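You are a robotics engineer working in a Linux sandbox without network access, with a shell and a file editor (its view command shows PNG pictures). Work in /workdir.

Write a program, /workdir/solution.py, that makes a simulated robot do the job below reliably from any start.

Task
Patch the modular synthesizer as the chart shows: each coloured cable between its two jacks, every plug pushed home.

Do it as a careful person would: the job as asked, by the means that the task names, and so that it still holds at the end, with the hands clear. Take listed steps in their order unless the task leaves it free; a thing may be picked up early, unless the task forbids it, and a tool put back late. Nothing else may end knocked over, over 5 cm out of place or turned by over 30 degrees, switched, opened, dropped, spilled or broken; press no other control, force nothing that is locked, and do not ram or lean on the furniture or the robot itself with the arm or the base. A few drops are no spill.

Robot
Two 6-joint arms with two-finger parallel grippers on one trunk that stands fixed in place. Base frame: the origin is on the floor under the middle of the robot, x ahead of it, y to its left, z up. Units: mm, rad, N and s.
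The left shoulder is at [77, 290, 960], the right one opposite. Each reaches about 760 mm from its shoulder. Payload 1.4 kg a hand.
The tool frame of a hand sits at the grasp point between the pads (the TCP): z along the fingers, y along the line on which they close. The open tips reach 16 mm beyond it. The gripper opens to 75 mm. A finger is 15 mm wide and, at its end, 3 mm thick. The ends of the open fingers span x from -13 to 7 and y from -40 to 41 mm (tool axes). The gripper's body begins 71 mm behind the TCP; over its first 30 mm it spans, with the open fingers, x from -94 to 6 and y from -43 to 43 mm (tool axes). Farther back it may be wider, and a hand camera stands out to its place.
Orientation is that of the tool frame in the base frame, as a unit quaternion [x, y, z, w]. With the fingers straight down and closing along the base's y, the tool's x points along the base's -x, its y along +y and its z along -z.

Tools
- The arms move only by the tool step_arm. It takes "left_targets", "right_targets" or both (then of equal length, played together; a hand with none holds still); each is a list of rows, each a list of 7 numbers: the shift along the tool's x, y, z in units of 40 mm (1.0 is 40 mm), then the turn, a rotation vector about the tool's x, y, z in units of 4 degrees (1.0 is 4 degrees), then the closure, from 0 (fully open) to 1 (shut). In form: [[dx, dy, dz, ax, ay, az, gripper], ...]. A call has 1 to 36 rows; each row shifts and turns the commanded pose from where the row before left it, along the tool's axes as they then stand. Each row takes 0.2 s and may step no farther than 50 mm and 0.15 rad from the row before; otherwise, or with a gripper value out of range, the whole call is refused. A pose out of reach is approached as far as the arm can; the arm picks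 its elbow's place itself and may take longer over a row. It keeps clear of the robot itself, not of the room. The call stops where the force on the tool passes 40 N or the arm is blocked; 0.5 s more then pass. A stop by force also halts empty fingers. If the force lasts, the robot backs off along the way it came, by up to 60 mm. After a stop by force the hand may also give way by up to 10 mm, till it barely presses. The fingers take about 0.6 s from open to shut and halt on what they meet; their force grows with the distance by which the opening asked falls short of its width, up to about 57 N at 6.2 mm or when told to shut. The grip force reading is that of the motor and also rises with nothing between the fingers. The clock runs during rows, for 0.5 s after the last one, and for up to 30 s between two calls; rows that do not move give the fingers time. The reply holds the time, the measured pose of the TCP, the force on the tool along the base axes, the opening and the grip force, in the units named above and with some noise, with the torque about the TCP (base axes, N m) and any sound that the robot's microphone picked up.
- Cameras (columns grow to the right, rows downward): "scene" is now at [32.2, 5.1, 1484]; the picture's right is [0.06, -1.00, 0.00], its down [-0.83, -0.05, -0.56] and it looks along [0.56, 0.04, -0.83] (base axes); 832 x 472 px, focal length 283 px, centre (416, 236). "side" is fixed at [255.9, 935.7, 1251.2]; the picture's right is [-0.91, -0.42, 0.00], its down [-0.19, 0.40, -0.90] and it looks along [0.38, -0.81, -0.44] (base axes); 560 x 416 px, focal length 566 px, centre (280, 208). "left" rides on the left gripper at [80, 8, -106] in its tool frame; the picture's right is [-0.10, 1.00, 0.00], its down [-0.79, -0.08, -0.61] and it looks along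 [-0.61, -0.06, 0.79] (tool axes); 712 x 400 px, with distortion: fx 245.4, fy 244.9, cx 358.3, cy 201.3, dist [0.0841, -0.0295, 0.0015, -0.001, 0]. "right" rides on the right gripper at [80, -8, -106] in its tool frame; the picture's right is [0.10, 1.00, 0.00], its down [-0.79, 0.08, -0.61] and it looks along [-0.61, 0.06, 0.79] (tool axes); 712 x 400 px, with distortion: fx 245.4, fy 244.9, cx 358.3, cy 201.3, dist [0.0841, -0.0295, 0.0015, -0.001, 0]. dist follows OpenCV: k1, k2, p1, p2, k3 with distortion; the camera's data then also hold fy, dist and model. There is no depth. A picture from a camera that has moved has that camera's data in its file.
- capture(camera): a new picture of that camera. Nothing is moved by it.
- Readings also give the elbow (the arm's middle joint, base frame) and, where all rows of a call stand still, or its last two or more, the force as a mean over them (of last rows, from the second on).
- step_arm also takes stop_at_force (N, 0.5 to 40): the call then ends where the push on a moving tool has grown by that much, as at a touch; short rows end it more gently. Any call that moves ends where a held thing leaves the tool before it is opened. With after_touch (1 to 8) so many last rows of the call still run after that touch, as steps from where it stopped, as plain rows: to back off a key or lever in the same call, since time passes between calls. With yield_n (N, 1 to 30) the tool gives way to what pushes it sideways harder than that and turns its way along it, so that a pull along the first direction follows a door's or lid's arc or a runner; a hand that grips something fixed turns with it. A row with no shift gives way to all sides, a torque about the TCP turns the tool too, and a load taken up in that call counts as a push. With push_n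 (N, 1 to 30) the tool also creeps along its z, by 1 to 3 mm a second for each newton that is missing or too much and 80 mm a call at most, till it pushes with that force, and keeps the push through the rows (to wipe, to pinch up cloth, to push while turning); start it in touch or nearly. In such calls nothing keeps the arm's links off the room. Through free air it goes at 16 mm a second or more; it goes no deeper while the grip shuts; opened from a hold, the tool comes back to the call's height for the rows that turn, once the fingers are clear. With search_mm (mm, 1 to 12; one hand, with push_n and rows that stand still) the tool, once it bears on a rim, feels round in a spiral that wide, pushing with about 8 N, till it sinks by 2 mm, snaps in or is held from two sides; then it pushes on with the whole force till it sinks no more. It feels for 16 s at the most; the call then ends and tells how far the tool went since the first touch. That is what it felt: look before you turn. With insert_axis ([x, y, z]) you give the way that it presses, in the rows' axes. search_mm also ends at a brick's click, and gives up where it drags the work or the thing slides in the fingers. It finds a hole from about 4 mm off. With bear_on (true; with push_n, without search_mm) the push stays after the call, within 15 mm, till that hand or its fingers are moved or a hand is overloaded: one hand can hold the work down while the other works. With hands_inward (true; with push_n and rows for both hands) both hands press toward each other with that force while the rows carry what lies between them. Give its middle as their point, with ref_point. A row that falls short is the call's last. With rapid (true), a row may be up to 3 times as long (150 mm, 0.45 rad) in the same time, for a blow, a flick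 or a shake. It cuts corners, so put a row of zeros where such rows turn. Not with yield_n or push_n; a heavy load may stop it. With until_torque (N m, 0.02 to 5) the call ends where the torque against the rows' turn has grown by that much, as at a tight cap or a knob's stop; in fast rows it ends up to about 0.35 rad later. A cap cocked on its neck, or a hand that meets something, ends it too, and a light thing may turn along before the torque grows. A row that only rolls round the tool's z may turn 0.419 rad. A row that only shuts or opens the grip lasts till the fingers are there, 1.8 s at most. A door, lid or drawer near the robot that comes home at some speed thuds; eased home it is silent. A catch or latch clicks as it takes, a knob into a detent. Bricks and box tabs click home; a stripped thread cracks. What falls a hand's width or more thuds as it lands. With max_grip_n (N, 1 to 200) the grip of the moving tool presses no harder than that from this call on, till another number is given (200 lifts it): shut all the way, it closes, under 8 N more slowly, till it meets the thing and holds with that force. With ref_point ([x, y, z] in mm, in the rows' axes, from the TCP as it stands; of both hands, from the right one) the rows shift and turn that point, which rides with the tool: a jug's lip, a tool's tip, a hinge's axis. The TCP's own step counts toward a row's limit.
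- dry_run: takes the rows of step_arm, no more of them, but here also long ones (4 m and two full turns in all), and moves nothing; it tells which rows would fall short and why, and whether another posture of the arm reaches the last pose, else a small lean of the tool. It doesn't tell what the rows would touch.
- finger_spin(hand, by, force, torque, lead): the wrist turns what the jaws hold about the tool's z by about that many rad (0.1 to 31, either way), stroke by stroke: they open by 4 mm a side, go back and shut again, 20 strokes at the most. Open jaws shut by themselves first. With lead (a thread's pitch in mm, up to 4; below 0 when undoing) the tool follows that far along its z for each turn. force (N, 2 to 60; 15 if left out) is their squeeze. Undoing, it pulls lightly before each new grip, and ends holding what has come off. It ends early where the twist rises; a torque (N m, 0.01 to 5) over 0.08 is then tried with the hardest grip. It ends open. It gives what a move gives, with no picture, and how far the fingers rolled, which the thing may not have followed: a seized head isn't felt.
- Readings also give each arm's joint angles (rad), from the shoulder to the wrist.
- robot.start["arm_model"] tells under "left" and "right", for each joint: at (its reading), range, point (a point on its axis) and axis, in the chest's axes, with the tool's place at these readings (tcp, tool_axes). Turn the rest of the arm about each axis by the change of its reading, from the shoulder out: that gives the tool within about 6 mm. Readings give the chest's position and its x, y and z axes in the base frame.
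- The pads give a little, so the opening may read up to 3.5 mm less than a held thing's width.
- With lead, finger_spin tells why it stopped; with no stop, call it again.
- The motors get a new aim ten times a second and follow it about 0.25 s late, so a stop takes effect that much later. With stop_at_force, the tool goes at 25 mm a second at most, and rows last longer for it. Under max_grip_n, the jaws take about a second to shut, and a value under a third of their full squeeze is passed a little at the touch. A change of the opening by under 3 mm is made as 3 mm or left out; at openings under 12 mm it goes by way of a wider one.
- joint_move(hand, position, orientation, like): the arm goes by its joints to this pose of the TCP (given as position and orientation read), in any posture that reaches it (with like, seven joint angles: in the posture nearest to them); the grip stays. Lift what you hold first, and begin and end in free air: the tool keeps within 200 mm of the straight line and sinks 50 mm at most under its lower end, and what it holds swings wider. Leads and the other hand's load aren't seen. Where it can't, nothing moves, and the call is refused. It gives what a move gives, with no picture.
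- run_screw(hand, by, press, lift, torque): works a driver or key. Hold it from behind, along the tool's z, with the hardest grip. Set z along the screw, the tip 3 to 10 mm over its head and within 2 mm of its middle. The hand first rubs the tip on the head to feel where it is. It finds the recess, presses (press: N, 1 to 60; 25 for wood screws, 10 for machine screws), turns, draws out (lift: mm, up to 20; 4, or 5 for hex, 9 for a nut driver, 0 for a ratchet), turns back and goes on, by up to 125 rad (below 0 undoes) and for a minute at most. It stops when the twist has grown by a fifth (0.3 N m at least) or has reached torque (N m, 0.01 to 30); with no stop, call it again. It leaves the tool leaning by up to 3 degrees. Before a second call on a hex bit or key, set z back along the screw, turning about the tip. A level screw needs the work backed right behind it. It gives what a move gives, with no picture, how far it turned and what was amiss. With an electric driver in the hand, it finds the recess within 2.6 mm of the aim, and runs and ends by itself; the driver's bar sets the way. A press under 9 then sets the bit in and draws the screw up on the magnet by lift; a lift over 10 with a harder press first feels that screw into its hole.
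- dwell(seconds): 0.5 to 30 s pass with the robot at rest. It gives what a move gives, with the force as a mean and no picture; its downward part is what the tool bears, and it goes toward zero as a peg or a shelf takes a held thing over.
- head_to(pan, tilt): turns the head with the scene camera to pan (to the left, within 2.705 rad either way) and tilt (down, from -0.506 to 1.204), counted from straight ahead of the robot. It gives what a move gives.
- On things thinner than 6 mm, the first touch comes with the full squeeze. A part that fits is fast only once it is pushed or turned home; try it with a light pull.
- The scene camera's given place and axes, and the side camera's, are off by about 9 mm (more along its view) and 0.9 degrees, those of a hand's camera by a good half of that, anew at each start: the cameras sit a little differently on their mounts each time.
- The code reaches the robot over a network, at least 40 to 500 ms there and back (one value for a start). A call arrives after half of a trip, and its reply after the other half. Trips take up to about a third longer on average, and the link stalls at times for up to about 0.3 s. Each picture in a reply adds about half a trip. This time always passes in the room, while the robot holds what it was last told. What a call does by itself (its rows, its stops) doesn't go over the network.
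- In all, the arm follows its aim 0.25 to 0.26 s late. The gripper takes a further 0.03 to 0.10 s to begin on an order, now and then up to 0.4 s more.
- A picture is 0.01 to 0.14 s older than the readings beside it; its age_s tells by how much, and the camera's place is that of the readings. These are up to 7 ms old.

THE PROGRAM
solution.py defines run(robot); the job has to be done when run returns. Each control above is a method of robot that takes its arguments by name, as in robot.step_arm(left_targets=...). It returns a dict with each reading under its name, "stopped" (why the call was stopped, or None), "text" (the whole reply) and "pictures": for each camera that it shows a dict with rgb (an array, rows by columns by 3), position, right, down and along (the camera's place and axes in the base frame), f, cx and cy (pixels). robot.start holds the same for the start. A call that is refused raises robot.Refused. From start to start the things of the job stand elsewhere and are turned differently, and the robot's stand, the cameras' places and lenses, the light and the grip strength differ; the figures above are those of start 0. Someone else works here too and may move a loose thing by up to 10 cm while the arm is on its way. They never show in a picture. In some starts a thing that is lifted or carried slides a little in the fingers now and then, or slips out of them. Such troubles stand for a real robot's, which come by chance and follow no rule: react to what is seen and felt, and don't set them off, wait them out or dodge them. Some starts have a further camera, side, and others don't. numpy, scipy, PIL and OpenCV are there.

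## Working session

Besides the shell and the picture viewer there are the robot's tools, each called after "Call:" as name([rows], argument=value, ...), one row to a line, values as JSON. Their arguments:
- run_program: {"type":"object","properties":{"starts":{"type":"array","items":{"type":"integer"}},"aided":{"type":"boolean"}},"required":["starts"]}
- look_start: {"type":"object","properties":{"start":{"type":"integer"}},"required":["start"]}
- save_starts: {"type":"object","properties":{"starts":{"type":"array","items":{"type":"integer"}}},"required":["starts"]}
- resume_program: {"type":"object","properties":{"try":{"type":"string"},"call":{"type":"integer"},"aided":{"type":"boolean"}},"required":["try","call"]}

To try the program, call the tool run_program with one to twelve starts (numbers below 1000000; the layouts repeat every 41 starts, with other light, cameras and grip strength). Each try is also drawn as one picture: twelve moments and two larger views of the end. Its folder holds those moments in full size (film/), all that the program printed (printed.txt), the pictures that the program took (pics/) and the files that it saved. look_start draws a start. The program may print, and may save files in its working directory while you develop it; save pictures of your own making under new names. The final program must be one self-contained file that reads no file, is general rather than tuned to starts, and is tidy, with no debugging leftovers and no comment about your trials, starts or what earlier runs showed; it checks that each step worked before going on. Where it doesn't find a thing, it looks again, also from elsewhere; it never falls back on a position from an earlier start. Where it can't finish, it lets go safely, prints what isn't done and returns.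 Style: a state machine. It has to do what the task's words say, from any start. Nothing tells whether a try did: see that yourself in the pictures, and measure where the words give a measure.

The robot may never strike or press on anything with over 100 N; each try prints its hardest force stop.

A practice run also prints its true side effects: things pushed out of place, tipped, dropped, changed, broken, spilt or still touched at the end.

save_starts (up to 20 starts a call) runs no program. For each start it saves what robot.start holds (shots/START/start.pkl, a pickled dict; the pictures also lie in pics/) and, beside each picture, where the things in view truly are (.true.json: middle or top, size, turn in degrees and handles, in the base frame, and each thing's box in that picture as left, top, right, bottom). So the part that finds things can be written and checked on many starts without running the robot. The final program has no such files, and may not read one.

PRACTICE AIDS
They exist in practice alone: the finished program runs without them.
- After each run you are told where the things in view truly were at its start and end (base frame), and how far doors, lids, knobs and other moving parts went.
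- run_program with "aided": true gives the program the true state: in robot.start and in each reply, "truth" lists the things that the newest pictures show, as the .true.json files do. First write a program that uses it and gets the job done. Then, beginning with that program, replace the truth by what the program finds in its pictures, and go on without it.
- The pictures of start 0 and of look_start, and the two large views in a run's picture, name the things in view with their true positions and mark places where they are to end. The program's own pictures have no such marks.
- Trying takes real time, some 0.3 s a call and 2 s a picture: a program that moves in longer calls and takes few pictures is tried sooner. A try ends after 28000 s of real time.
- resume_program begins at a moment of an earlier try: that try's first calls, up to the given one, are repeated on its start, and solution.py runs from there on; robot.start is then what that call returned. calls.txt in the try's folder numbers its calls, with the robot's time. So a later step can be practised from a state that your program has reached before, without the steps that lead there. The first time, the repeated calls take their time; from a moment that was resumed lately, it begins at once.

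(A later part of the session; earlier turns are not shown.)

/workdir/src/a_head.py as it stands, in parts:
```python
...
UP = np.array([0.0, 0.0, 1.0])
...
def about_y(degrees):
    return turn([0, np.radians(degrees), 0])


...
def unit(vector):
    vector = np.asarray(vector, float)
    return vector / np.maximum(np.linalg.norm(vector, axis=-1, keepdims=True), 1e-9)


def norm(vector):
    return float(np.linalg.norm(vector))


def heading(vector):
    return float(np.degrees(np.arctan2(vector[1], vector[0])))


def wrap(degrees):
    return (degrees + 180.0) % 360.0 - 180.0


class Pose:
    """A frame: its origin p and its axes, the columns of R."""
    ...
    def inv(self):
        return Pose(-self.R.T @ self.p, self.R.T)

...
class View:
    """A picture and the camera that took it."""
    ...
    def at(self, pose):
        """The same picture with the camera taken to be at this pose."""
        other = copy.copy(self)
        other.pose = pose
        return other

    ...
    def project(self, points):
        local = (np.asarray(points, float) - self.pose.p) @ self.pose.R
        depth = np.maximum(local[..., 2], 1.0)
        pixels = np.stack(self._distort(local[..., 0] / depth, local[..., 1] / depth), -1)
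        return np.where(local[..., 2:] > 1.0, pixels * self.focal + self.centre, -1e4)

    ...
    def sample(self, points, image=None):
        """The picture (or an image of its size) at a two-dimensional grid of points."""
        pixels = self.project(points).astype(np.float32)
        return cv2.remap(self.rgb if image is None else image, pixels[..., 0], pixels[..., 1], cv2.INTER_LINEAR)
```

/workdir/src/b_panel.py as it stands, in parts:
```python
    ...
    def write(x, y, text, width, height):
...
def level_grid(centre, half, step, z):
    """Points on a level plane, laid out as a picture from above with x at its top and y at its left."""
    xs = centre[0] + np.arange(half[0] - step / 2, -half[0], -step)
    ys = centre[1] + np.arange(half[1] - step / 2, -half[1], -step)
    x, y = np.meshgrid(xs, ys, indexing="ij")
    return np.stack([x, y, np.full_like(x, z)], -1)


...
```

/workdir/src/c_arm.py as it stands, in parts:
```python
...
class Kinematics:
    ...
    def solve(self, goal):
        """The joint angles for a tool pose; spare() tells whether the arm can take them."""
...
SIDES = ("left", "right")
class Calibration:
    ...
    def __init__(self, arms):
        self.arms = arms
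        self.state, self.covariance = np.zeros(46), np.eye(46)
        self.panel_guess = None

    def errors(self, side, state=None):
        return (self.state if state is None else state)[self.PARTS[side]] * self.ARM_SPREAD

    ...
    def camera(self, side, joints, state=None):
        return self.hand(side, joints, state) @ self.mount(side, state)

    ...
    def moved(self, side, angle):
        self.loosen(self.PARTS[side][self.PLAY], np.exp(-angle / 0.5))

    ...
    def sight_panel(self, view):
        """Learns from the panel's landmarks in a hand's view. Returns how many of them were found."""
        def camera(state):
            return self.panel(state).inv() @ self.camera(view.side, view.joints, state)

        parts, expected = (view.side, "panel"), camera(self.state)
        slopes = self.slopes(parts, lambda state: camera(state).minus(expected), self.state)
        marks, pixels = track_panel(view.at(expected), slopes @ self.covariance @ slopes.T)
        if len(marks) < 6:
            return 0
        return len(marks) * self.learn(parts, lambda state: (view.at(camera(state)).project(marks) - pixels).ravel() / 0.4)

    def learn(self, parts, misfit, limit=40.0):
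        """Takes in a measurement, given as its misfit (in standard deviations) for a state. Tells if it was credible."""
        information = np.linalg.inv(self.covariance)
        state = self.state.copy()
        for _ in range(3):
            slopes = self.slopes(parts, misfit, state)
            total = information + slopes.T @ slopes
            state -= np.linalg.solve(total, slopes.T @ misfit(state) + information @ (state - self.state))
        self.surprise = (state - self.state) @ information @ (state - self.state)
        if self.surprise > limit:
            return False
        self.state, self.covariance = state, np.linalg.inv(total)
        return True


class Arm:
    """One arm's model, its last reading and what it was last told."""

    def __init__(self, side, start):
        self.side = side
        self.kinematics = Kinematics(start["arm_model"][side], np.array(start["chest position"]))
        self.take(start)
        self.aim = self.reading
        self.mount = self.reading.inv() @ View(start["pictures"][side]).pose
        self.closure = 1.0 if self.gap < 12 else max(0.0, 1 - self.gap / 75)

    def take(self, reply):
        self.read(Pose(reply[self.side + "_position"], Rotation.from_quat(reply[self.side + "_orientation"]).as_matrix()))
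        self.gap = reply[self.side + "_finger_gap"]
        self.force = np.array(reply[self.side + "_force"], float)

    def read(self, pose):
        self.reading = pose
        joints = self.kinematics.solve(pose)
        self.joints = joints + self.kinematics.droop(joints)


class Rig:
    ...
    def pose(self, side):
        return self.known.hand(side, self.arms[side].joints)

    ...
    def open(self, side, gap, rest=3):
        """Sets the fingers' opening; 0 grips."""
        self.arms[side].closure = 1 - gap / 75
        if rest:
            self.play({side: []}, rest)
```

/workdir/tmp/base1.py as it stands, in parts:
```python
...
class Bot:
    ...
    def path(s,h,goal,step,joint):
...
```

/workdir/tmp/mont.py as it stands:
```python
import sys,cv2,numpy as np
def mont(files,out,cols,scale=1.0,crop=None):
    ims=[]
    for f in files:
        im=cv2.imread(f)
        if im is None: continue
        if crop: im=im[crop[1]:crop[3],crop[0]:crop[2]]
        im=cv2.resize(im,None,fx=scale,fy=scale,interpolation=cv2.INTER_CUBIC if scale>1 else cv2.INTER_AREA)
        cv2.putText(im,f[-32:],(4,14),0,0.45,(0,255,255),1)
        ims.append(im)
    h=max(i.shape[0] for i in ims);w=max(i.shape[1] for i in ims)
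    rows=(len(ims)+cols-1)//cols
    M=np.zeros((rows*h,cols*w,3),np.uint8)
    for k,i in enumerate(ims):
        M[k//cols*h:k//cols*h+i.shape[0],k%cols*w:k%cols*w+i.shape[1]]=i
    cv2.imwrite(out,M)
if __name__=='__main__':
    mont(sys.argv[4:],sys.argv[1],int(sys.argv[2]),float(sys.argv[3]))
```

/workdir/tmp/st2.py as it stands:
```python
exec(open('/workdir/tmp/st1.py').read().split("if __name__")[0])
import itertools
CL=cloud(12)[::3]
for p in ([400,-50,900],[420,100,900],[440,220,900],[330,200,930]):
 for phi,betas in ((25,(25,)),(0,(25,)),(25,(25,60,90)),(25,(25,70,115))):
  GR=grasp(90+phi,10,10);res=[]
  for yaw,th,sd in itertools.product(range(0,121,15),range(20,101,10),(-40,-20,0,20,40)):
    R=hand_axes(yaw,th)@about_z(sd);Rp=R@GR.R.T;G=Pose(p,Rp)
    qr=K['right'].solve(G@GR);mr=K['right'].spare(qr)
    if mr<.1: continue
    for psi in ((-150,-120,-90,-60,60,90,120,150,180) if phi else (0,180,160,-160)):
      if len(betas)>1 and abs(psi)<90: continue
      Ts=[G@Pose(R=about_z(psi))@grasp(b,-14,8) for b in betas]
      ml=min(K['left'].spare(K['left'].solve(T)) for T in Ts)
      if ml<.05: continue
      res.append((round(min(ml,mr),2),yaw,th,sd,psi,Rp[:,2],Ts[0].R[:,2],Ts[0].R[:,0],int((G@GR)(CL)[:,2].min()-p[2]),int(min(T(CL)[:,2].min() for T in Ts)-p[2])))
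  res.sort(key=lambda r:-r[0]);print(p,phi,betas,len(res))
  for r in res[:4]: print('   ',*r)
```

```bash
cd /workdir; cat > src/d_plug.py <<'E'
# ---------------------------------------------------------------- plugs
# Plug frame: origin at the root of the pin, z along the pin, y along the line on which the fingers close on it.

PIN, BODY, BODY_RADIUS = 14.0, 24.5, 5.0
# Hue and its tolerance (degrees), and the saturations between which a pixel comes to count as that colour.
COLOURS = {"green": (127, 36, 0.15, 0.35), "yellow": (44, 13, 0.50, 0.64), "red": (2, 12, 0.30, 0.55),
           "purple": (277, 30, 0.18, 0.35), "blue": (220, 22, 0.27, 0.45)}


def tint(rgb, colour):
    """How much each pixel has this colour, from 0 to 1."""
    middle, tolerance, pale, full = COLOURS[colour]
    rgb = cv2.GaussianBlur(rgb.astype(np.float32), (0, 0), 0.6)
    hue = cv2.cvtColor(rgb, cv2.COLOR_RGB2HSV)[..., 0]
    saturation = np.ptp(rgb, axis=2) / (rgb.max(axis=2) + 10)
    return (np.clip((saturation - pale) / (full - pale), 0, 1)
            * np.clip(2.5 - 2 * np.abs(wrap(hue - middle)) / tolerance, 0, 1)).astype(np.float32)


def plug_frame(root, axis, across):
    z = unit(axis)
    x = unit(np.cross(across, z))
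    return Pose(root, np.column_stack([x, np.cross(z, x), z]))


def grasp(angle, along, depth):
    """The tool's pose in the plug frame: the pin points `angle` degrees from the fingers toward the camera,
    and the plug's point at `along` lies `depth` beyond the TCP."""
    R = about_y(-angle)
    return Pose(np.array([0, 0, along]) - R @ [0, 0, depth], R)


def outline_scores(view, image, roots, axes, band):
    """For each plug pose, by how much the image is stronger `band` mm inside its outline than outside."""
    sight = unit(roots - 12 * axes - view.pose.p)
    across = unit(np.cross(axes, sight))
    onward = np.cross(sight, across)
    bulge = np.abs(np.sum(axes * sight, axis=1))[:, None, None] * onward[:, None]
    # Each row: along the axis, across it, toward the rim of an end face, and onward in the picture.
    inner, outer = [], []
    for side in (1, -1):
        for along in np.linspace(-BODY + 2, -2, 7):
            inner.append([along, side * (BODY_RADIUS - band), 0, 0])
            outer.append([along, side * (BODY_RADIUS + band), 0, 0])
        for off in (1.0, 2.2, 3.2):
            rim = np.sqrt(BODY_RADIUS ** 2 - off ** 2)
            inner.append([0, side * off, rim, -band])
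            outer.append([0, side * off, rim, band])
        for along, radius in ((-BODY - 4, 3.3), (-BODY - 8, 2.7)):
            inner.append([along, side * max(radius - band, 0), 0, 0])
            outer.append([along, side * (radius + band), 0, 0])
    marks = np.array(inner + outer)[..., None]
    points = (roots[:, None] + marks[:, 0] * axes[:, None] + marks[:, 1] * across[:, None]
              + marks[:, 2] * bulge + marks[:, 3] * onward[:, None])
    values = view.sample(points, image)
    return np.mean(values[:, :len(inner)] - values[:, len(inner):], axis=1)


def fit_plug(view, image, guess, spread):
    """The pose near a guess at which a plug best matches a tint image, and how well (0 to 1).
    `spread` is the doubt in the guess: along its three axes (mm) and about its x and y (degrees)."""
    def poses(draws):
        offsets = draws * spread
        about = np.radians(offsets[:, 3:])
        axes = np.column_stack([np.sin(about[:, 1]), -np.sin(about[:, 0]), np.cos(about).prod(axis=1)])
        return guess(offsets[:, :3]), unit(axes) @ guess.R.T

    random = np.random.default_rng(0)
    draws = 1.3 * random.normal(size=(4000, 5))
    for band, kept in ((2.5, 100), (2.0, 60), (1.5, 60), (1.2, 60), (1.2, 100)):
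        scores = outline_scores(view, image, *poses(draws), band)
        best = draws[np.argsort(0.01 * np.sum(draws ** 2, axis=1) - scores)[:kept]]
        jitter = np.minimum(0.3, 0.25 * band * np.array([1, 1, 1, 3, 3]) / spread)
        draws = best[random.integers(kept, size=1500)] + jitter * random.normal(size=(1500, 5))
    near = np.linalg.norm(best - best[0], axis=1) < 2
    roots, axes = poses(best[near].mean(axis=0, keepdims=True))
    return plug_frame(roots[0], axes[0], guess.R[:, 1]), float(outline_scores(view, image, roots, axes, 1.5)[0])


def lying_plugs(view, colour, z, centre, reach):
    """The plugs of a colour that lie at height z within reach of a point, best first, each with its match."""
    image = tint(view.rgb, colour)
    grid = level_grid(centre, (reach, reach), 2.0, z)
    middles = grid[cv2.blur(view.sample(grid, image), (3, 3)) > 0.55]
    middles = middles[::len(middles) // 1200 + 1]
    angles = np.radians(np.arange(0, 360, 15))
    ways = np.column_stack([np.cos(angles), np.sin(angles), 0 * angles])
    axes = np.tile(ways, (len(middles), 1))
    roots = np.repeat(middles, len(ways), axis=0) + 12 * axes
    scores = outline_scores(view, image, roots, axes, 2.5) if len(roots) else np.zeros(0)
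    found = []
    while len(found) < 4 and scores.max(initial=0) > 0.4:
        best = np.argmax(scores)
        middle = roots[best] - 12 * axes[best]
        fits = [fit_plug(view, image, plug_frame(middle + 12 * axis, axis, np.cross(axis, UP)), [0.1, 2, 5, 8, 0.1])
                for axis in (axes[best], -axes[best])]
        found.append(max(fits, key=lambda fit: fit[1]))
        scores[np.linalg.norm(roots - 12 * axes - middle, axis=1) < 18] = 0
    return sorted(found, key=lambda fit: -fit[1])


E
cat > tmp/lib.py <<'E'
import sys,pickle,json,glob,time
for f in ('a_head','b_panel','c_arm','d_plug'): exec(open('/workdir/src/%s.py'%f).read())
np.set_printoptions(precision=2,suppress=True,linewidth=200)
def start(n): return pickle.load(open('/workdir/shots/%d/start.pkl'%n,'rb'))
def save(name,rgb): cv2.imwrite('/workdir/tmp/'+name,rgb[...,::-1] if rgb.ndim==3 else rgb)
def load_view(path):
    j=json.load(open(path[:-4]+'.json'));j['rgb']=cv2.imread(path)[...,::-1];return View(j)
def draw_plug(im,view,P,k=1,col=(255,255,255)):
    a=P.R[:,2];n=unit(np.cross(a,P.p-view.pose.p))
    pts=[(14,0),(0,1.7),(0,5),(-BODY,5),(-BODY,3.7),(-36,2),(-36,-2),(-BODY,-3.7),(-BODY,-5),(0,-5),(0,-1.7)]
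    px=(view.project(np.array([P.p+s*a+r*n for s,r in pts]))+.5)*k-.5
    cv2.polylines(im,[np.round(px*16).astype(np.int32)],True,col,1,cv2.LINE_AA,4)
E
cat runs/005_start20/pics/002_left.json; python3 tmp/mont.py tmp/a.png 3 0.66 runs/005_start20/pics/0*_left.png shots/{0,1}/pics/*left.png
```

```text
{"position": [336.5, 128.3, 969.4], "right": [-0.001, 0.9991, -0.041], "down": [0.9702, 0.0109, 0.242], "along": [0.2422, -0.0396, -0.9694], "f": 245.4, "cx": 358.3, "cy": 201.3, "fy": 244.9, "dist": [0.0841, -0.0295, 0.0015, -0.001, 0], "model": "radial", "age_s": 0.088}
```

View /workdir/tmp/a.png

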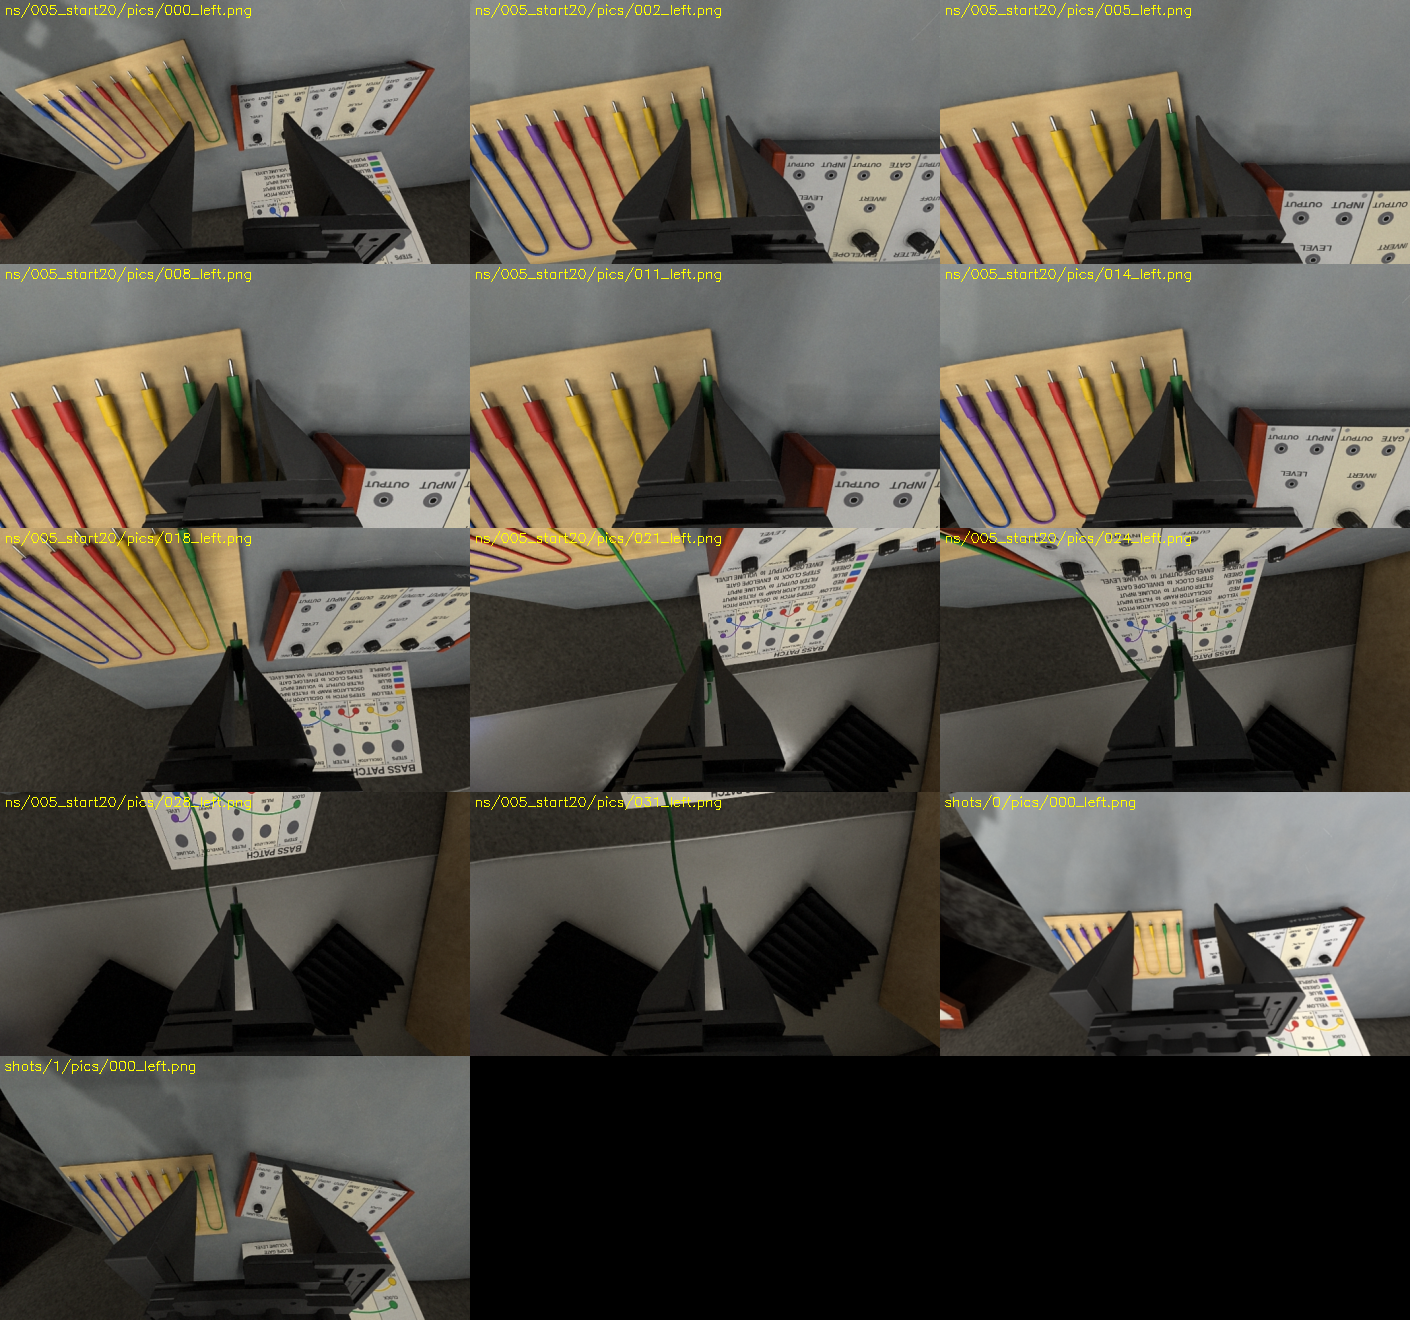

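```bash
cd /workdir; cat > tmp/t10.py <<'E'
exec(open('/workdir/tmp/lib.py').read())
ims=[]
for f in ('runs/005_start20/pics/000_left.png','runs/005_start20/pics/002_left.png','runs/005_start20/pics/005_left.png','runs/005_start20/pics/008_left.png','shots/1/pics/000_left.png','shots/5/pics/000_left.png'):
    v=load_view(f);im=cv2.resize(v.rgb,None,fx=2,fy=2,interpolation=cv2.INTER_CUBIC)
    for c in COLOURS:
        t=time.time();F=lying_plugs(v,c,754,[420,-20],260)
        print(c,'%.2f'%(time.time()-t),[(P.p.round(1).tolist(),round(heading(-P.R[:,2]),1),round(s,2)) for P,s in F])
        for P,s in F:
            if s>.45: draw_plug(im,v,P,2)
    ims.append(im[60:560,:900]);print()
save('a.png',np.vstack([np.hstack(ims[i:i+2]) for i in (0,2,4)]))
E
python3 tmp/t10.py
```

```text
green 0.71 [([341.3, 107.6, 754.0], 8.7, 0.99), ([341.4, 107.5, 754.0], 9.2, 0.99), ([347.0, 69.5, 754.0], 10.1, 0.99), ([347.6, 70.0, 754.2], 8.9, 0.96)]
yellow 0.78 [([351.9, 33.5, 754.0], 11.8, 0.84), ([357.6, -5.1, 754.0], 13.4, 0.73), ([364.0, 35.5, 754.0], 10.8, 0.67), ([372.5, -2.4, 754.0], 12.3, 0.6)]
red 0.74 [([364.0, -41.4, 754.0], 11.2, 0.98), ([369.8, -80.2, 754.0], 10.8, 0.97), ([369.7, -80.5, 754.0], 11.8, 0.97), ([393.4, 191.3, 754.0], -8.4, 0.54)]
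purple 0.51 [([375.8, -117.9, 754.0], 12.7, 0.94), ([375.9, -117.8, 753.9], 12.1, 0.94), ([382.2, -157.1, 754.0], 11.8, 0.94), ([382.3, -157.5, 754.0], 12.7, 0.94)]
blue 0.55 [([393.6, -236.6, 754.0], 13.7, 0.98), ([393.6, -236.7, 754.0], 13.9, 0.97), ([388.0, -195.2, 754.0], 13.3, 0.92), ([388.0, -195.0, 753.9], 12.5, 0.91)]

green 0.67 [([344.8, 115.9, 754.0], 9.6, 1.0), ([351.0, 77.0, 754.0], 9.3, 0.98), ([351.0, 76.5, 754.0], 10.4, 0.98), ([349.7, 117.2, 754.1], 8.4, 0.75)]
yellow 0.72 [([363.4, 0.2, 754.0], 11.4, 0.87), ([356.7, 39.3, 754.0], 12.8, 0.84), ([368.1, 41.8, 754.0], 11.5, 0.72), ([374.6, 2.4, 754.0], 12.5, 0.72)]
red 0.78 [([369.8, -37.9, 754.0], 13.4, 1.0), ([369.8, -37.9, 754.0], 13.5, 1.0), ([376.3, -77.9, 754.0], 14.0, 0.99), ([376.2, -77.6, 754.0], 13.4, 0.99)]
purple 0.73 [([382.7, -116.3, 754.0], 14.5, 1.0), ([382.9, -116.4, 754.0], 14.7, 1.0), ([389.7, -156.6, 754.0], 15.7, 1.0), ([389.8, -156.6, 754.0], 16.0, 1.0)]
blue 0.53 [([396.3, -195.3, 754.0], 16.6, 0.99), ([396.2, -195.4, 754.0], 17.0, 0.99), ([444.6, -229.4, 754.0], 26.6, 0.43)]

green 0.48 [([352.2, 116.7, 754.0], 11.0, 1.0), ([358.0, 77.8, 754.0], 7.8, 0.89), ([358.7, 118.7, 754.1], 9.0, 0.71), ([426.2, 133.8, 754.0], -167.0, 0.39)]
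yellow 0.52 [([364.7, 39.5, 754.0], 12.2, 0.9), ([371.3, -0.9, 754.0], 14.2, 0.89), ([381.7, 1.5, 754.0], 12.4, 0.74), ([374.9, 41.6, 754.0], 11.7, 0.74)]
red 0.63 [([384.7, -79.8, 754.0], 13.1, 1.0), ([378.0, -39.5, 754.0], 13.5, 0.99), ([378.1, -39.7, 754.0], 13.8, 0.99), ([405.4, 198.9, 754.0], 47.4, 0.6)]
purple 0.44 [([391.3, -121.1, 754.0], 15.5, 1.0), ([391.5, -121.1, 754.0], 15.5, 1.0), ([444.7, -139.6, 754.0], 15.3, 0.44)]
blue 0.16 [([507.0, -172.8, 754.0], 23.2, 0.42)]

green 0.51 [([351.4, 117.9, 754.0], 10.1, 0.96), ([351.4, 117.4, 754.0], 11.8, 0.94), ([356.9, 77.8, 754.0], 7.0, 0.91), ([420.1, 133.7, 754.0], -164.8, 0.41)]
yellow 0.55 [([370.3, -2.4, 754.0], 11.8, 0.87), ([363.5, 38.6, 754.0], 12.5, 0.86), ([382.1, -0.0, 754.0], 13.0, 0.74), ([374.6, 40.9, 754.0], 11.9, 0.74)]
red 0.69 [([377.0, -42.0, 754.0], 13.5, 0.98), ([376.9, -41.8, 754.0], 13.3, 0.98), ([383.7, -83.8, 754.0], 14.8, 0.95), ([383.5, -83.9, 754.0], 16.5, 0.93)]
purple 0.32 [([462.0, -105.1, 754.0], 19.5, 0.37), ([410.2, -119.5, 754.0], 8.3, 0.32)]
blue 0.04 []

green 0.52 [([431.1, 30.9, 754.0], -1.0, 0.91), ([430.9, 30.8, 754.0], -0.8, 0.9), ([431.4, -6.9, 754.0], -1.7, 0.54), ([465.6, -10.5, 754.0], 169.9, 0.51)]
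yellow 0.78 [([429.2, -79.7, 754.0], 1.1, 0.77), ([429.0, -79.2, 754.0], -0.0, 0.77), ([428.9, -40.8, 754.0], -7.0, 0.68), ([637.2, -50.7, 754.0], 165.5, 0.41)]
red 0.84 [([429.7, -114.9, 754.0], -1.4, 0.91), ([430.0, -152.2, 754.0], -3.0, 0.9), ([429.3, -152.5, 754.0], -2.6, 0.89), ([397.6, 135.3, 754.0], 2.9, 0.4)]
purple 0.52 [([431.2, -188.3, 754.0], -2.2, 0.82), ([431.2, -188.3, 754.0], -2.3, 0.82), ([429.8, -226.4, 754.0], -2.7, 0.82), ([430.9, -226.3, 753.9], -3.2, 0.8)]
blue 0.28 [([429.9, -262.2, 754.0], -2.9, 0.81), ([429.8, -262.2, 754.0], -2.8, 0.81)]

green 0.31 [([469.5, 67.9, 754.0], -0.2, 0.59), ([471.9, 32.8, 754.0], -1.4, 0.58)]
yellow 0.50 [([473.7, 0.1, 754.0], 1.5, 0.66), ([479.2, -0.7, 754.0], 4.3, 0.63), ([656.8, 12.0, 754.0], 177.9, 0.36), ([654.6, -28.3, 754.0], -178.9, 0.29)]
red 0.29 [([494.1, -105.4, 754.0], -174.5, 0.4), ([388.4, 165.4, 754.0], -15.8, 0.39)]
purple 0.50 [([484.8, -172.6, 754.0], 5.9, 0.47), ([514.4, -141.2, 754.0], 176.4, 0.46)]
blue 0.49 [([491.6, -243.8, 754.0], -0.5, 0.62), ([489.1, -209.2, 754.0], 0.7, 0.47)]
```

View /workdir/tmp/a.png

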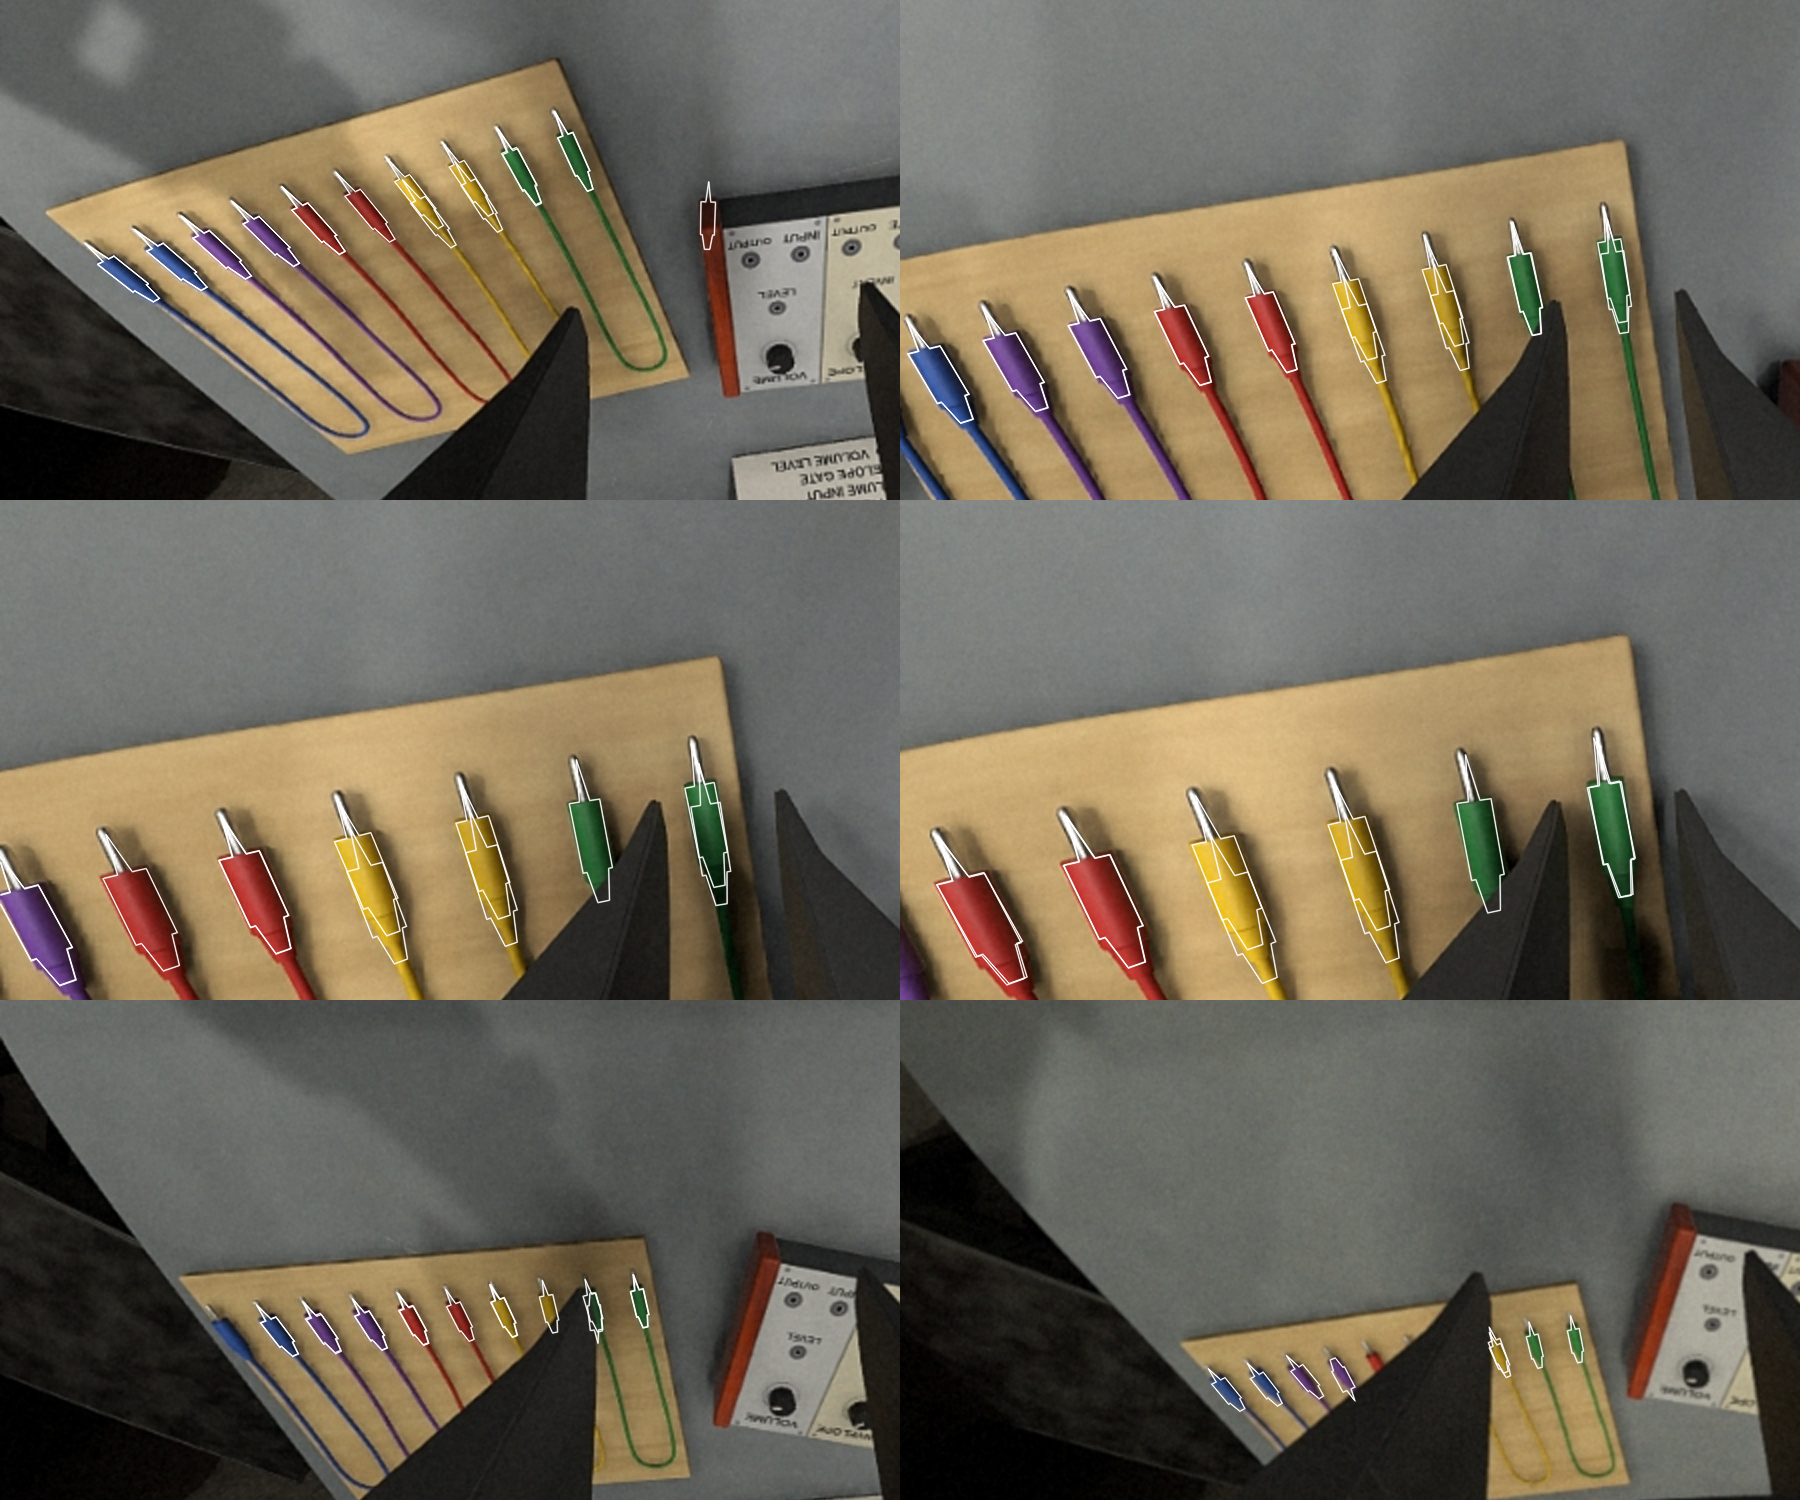

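```bash
cd /workdir; head -12 runs/013_start3/calls.txt | cut -c1-200; python3 - <<'E'
import re
s=open('src/d_plug.py').read()
old=s[s.index("    found = []\n    while len(found) < 4"):]
new='''    found = []
    while len(found) < 3 and scores.max(initial=0) > 0.4:
        best = np.argmax(scores)
        middle = roots[best] - 12 * axes[best]
        fits = [fit_plug(view, image, plug_frame(middle + 12 * axis, axis, np.cross(axis, UP)), [0.1, 2, 6, 8, 0.1])
                for axis in (axes[best], -axes[best])]
        plug, score = max(fits, key=lambda fit: fit[1])
        found.append((plug, score))
        local = plug.inv()(roots - 12 * axes)
        scores[(np.abs(local[:, 1]) < 9) & (np.abs(local[:, 2] + 20) < 35)] = scores[best] = 0
    return sorted(found, key=lambda fit: -fit[1])


'''
open('src/d_plug.py','w').write(s.replace(old,new))
s=open('src/c_arm.py').read()
s=s.replace('''        self.panel_guess = None

''','''        self.panel_guess = None
        self.sightings = []

''')
s=s.replace("np.exp(-angle / 0.5))","np.exp(-angle / 0.3))")
old=s[s.index("        return len(marks) * self.learn("):s.index("class Arm:")]
new='''        return len(marks) * self.learn(parts, lambda state: (view.at(camera(state)).project(marks) - pixels).ravel() / 0.4)

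    def weigh(self, parts, misfit, anchor):
        """The state and its information after a measurement, which is taken as linear about `anchor`."""
        slopes = self.slopes(parts, misfit, anchor)
        prior = np.linalg.inv(self.covariance)
        information = prior + slopes.T @ slopes
        return anchor - np.linalg.solve(information, slopes.T @ misfit(anchor) + prior @ (anchor - self.state)), information

    def learn(self, parts, misfit, limit=40.0):
        """Takes in a measurement, given as its misfit (in standard deviations) for a state. Tells if it was credible."""
        state = self.state
        for _ in range(3):
            state, information = self.weigh(parts, misfit, state)
        self.surprise = (state - self.state) @ np.linalg.solve(self.covariance, state - self.state)
        if self.surprise > limit:
            return False
        self.state, self.covariance = state, np.linalg.inv(information)
        self.sightings.append((parts, misfit))
        return True

    def revise(self):
        """Works through the sightings again, now that it is known where to linearise them."""
        anchor = self.state
        self.state, self.covariance = np.zeros(46), np.eye(46)
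        for parts, misfit in self.sightings:
            for side in SIDES:
                self.moved(side, np.inf)
            self.state, information = self.weigh(parts, misfit, anchor)
            self.covariance = np.linalg.inv(information)


'''
s=s.replace(old,new)
open('src/c_arm.py','w').write(s)
E
python3 tmp/st2.py | head -30; python3 tmp/mont.py tmp/a.png 3 0.7 shots/{2,7,11,23,29,32}/pics/*scene.png
```

```text
1 2.1 s step_arm
2 7.0 s step_arm
3 7.3 s capture
4 7.8 s capture
5 8.3 s capture
6 10.5 s step_arm
7 10.8 s capture
8 13.2 s step_arm
9 17.7 s step_arm
10 18.0 s capture
11 18.5 s capture
12 20.9 s step_arm
[400, -50, 900] 25 (25,) 610
    0.82 75 50 0 60 [-0.23 -0.88 -0.42] [ 0.16 -0.8  -0.57] [-0.91 -0.35  0.23] -13 -10
    0.79 60 50 -20 60 [-0.17 -0.91 -0.38] [ 0.26 -0.86 -0.44] [-0.95 -0.3   0.04] -12 -11
    0.76 75 60 0 60 [-0.21 -0.79 -0.57] [ 0.19 -0.69 -0.69] [-0.92 -0.38  0.13] -33 -8
    0.76 75 60 0 90 [-0.21 -0.79 -0.57] [ 0.22 -0.83 -0.52] [-0.97 -0.1  -0.24] -33 -8
[400, -50, 900] 0 (25,) 377
    0.84 75 50 -20 160 [ 0.17 -0.67 -0.72] [ 0.22 -0.91 -0.36] [-0.06  0.36 -0.93] -15 -43
    0.78 15 50 -40 0 [-0.31 -0.75 -0.59] [ 0.03 -0.59 -0.8 ] [-0.8  -0.5   0.33] -17 -5
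    0.76 0 60 -40 0 [-0.38 -0.64 -0.66] [ 0.02 -0.58 -0.81] [-0.95 -0.27  0.17] -23 -5
    0.76 15 40 -40 0 [-0.4  -0.77 -0.49] [-0.1  -0.63 -0.77] [-0.73 -0.48  0.49] -16 -6
[400, -50, 900] 25 (25, 60, 90) 72
    0.63 75 60 20 90 [-0.5  -0.68 -0.53] [-0.09 -0.79 -0.6 ] [-1.    0.08  0.05] -32 -25
    0.63 90 50 20 90 [-0.31 -0.87 -0.38] [ 0.12 -0.88 -0.46] [-0.98 -0.17  0.08] -15 -18
    0.61 75 70 20 90 [-0.48 -0.58 -0.66] [-0.06 -0.68 -0.73] [-1.    0.08  0.01] -61 -31
    0.56 90 60 20 90 [-0.31 -0.79 -0.53] [ 0.12 -0.79 -0.6 ] [-0.98 -0.18  0.05] -32 -25
[400, -50, 900] 25 (25, 70, 115) 34
    0.56 90 60 40 90 [-0.58 -0.71 -0.39] [-0.2  -0.78 -0.59] [-0.94 -0.01  0.34] -20 -27
    0.46 90 50 40 90 [-0.58 -0.77 -0.26] [-0.2  -0.87 -0.44] [-0.94  0.05  0.34] -16 -33
    0.39 90 70 40 90 [-0.58 -0.63 -0.51] [-0.2  -0.67 -0.72] [-0.94 -0.07  0.33] -48 -37
    0.31 90 40 20 90 [-0.31 -0.92 -0.22] [ 0.12 -0.95 -0.3 ] [-0.98 -0.15  0.1 ] -13 -35
[420, 100, 900] 25 (25,) 589
    0.93 75 70 0 60 [-0.18 -0.68 -0.71] [ 0.23 -0.57 -0.79] [-0.92 -0.4   0.02] -62 -5
    0.85 60 70 -20 60 [-0.08 -0.75 -0.66] [ 0.35 -0.7  -0.62] [-0.94 -0.28 -0.22] -61 -7
    0.81 75 60 0 60 [-0.21 -0.79 -0.57] [ 0.19 -0.69 -0.69] [-0.92 -0.38  0.13] -33 -8
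    0.79 75 70 0 90 [-0.18 -0.68 -0.71] [ 0.24 -0.73 -0.64] [-0.95 -0.05 -0.3 ] -62 -6
[420, 100, 900] 0 (25,) 388
    0.9 30 70 -40 0 [ 0.09 -0.69 -0.72] [ 0.43 -0.42 -0.8 ] [-0.7  -0.72  0.01] -50 -5
    0.89 30 50 -40 0 [-0.11 -0.8  -0.59] [ 0.19 -0.57 -0.8 ] [-0.65 -0.69  0.33] -17 -5
    0.89 30 60 -40 0 [-0.01 -0.75 -0.66] [ 0.31 -0.5  -0.81] [-0.68 -0.71  0.17] -23 -5
    0.87 15 60 -40 0 [-0.2  -0.72 -0.66] [ 0.17 -0.56 -0.81] [-0.84 -0.51  0.17] -23 -5
```

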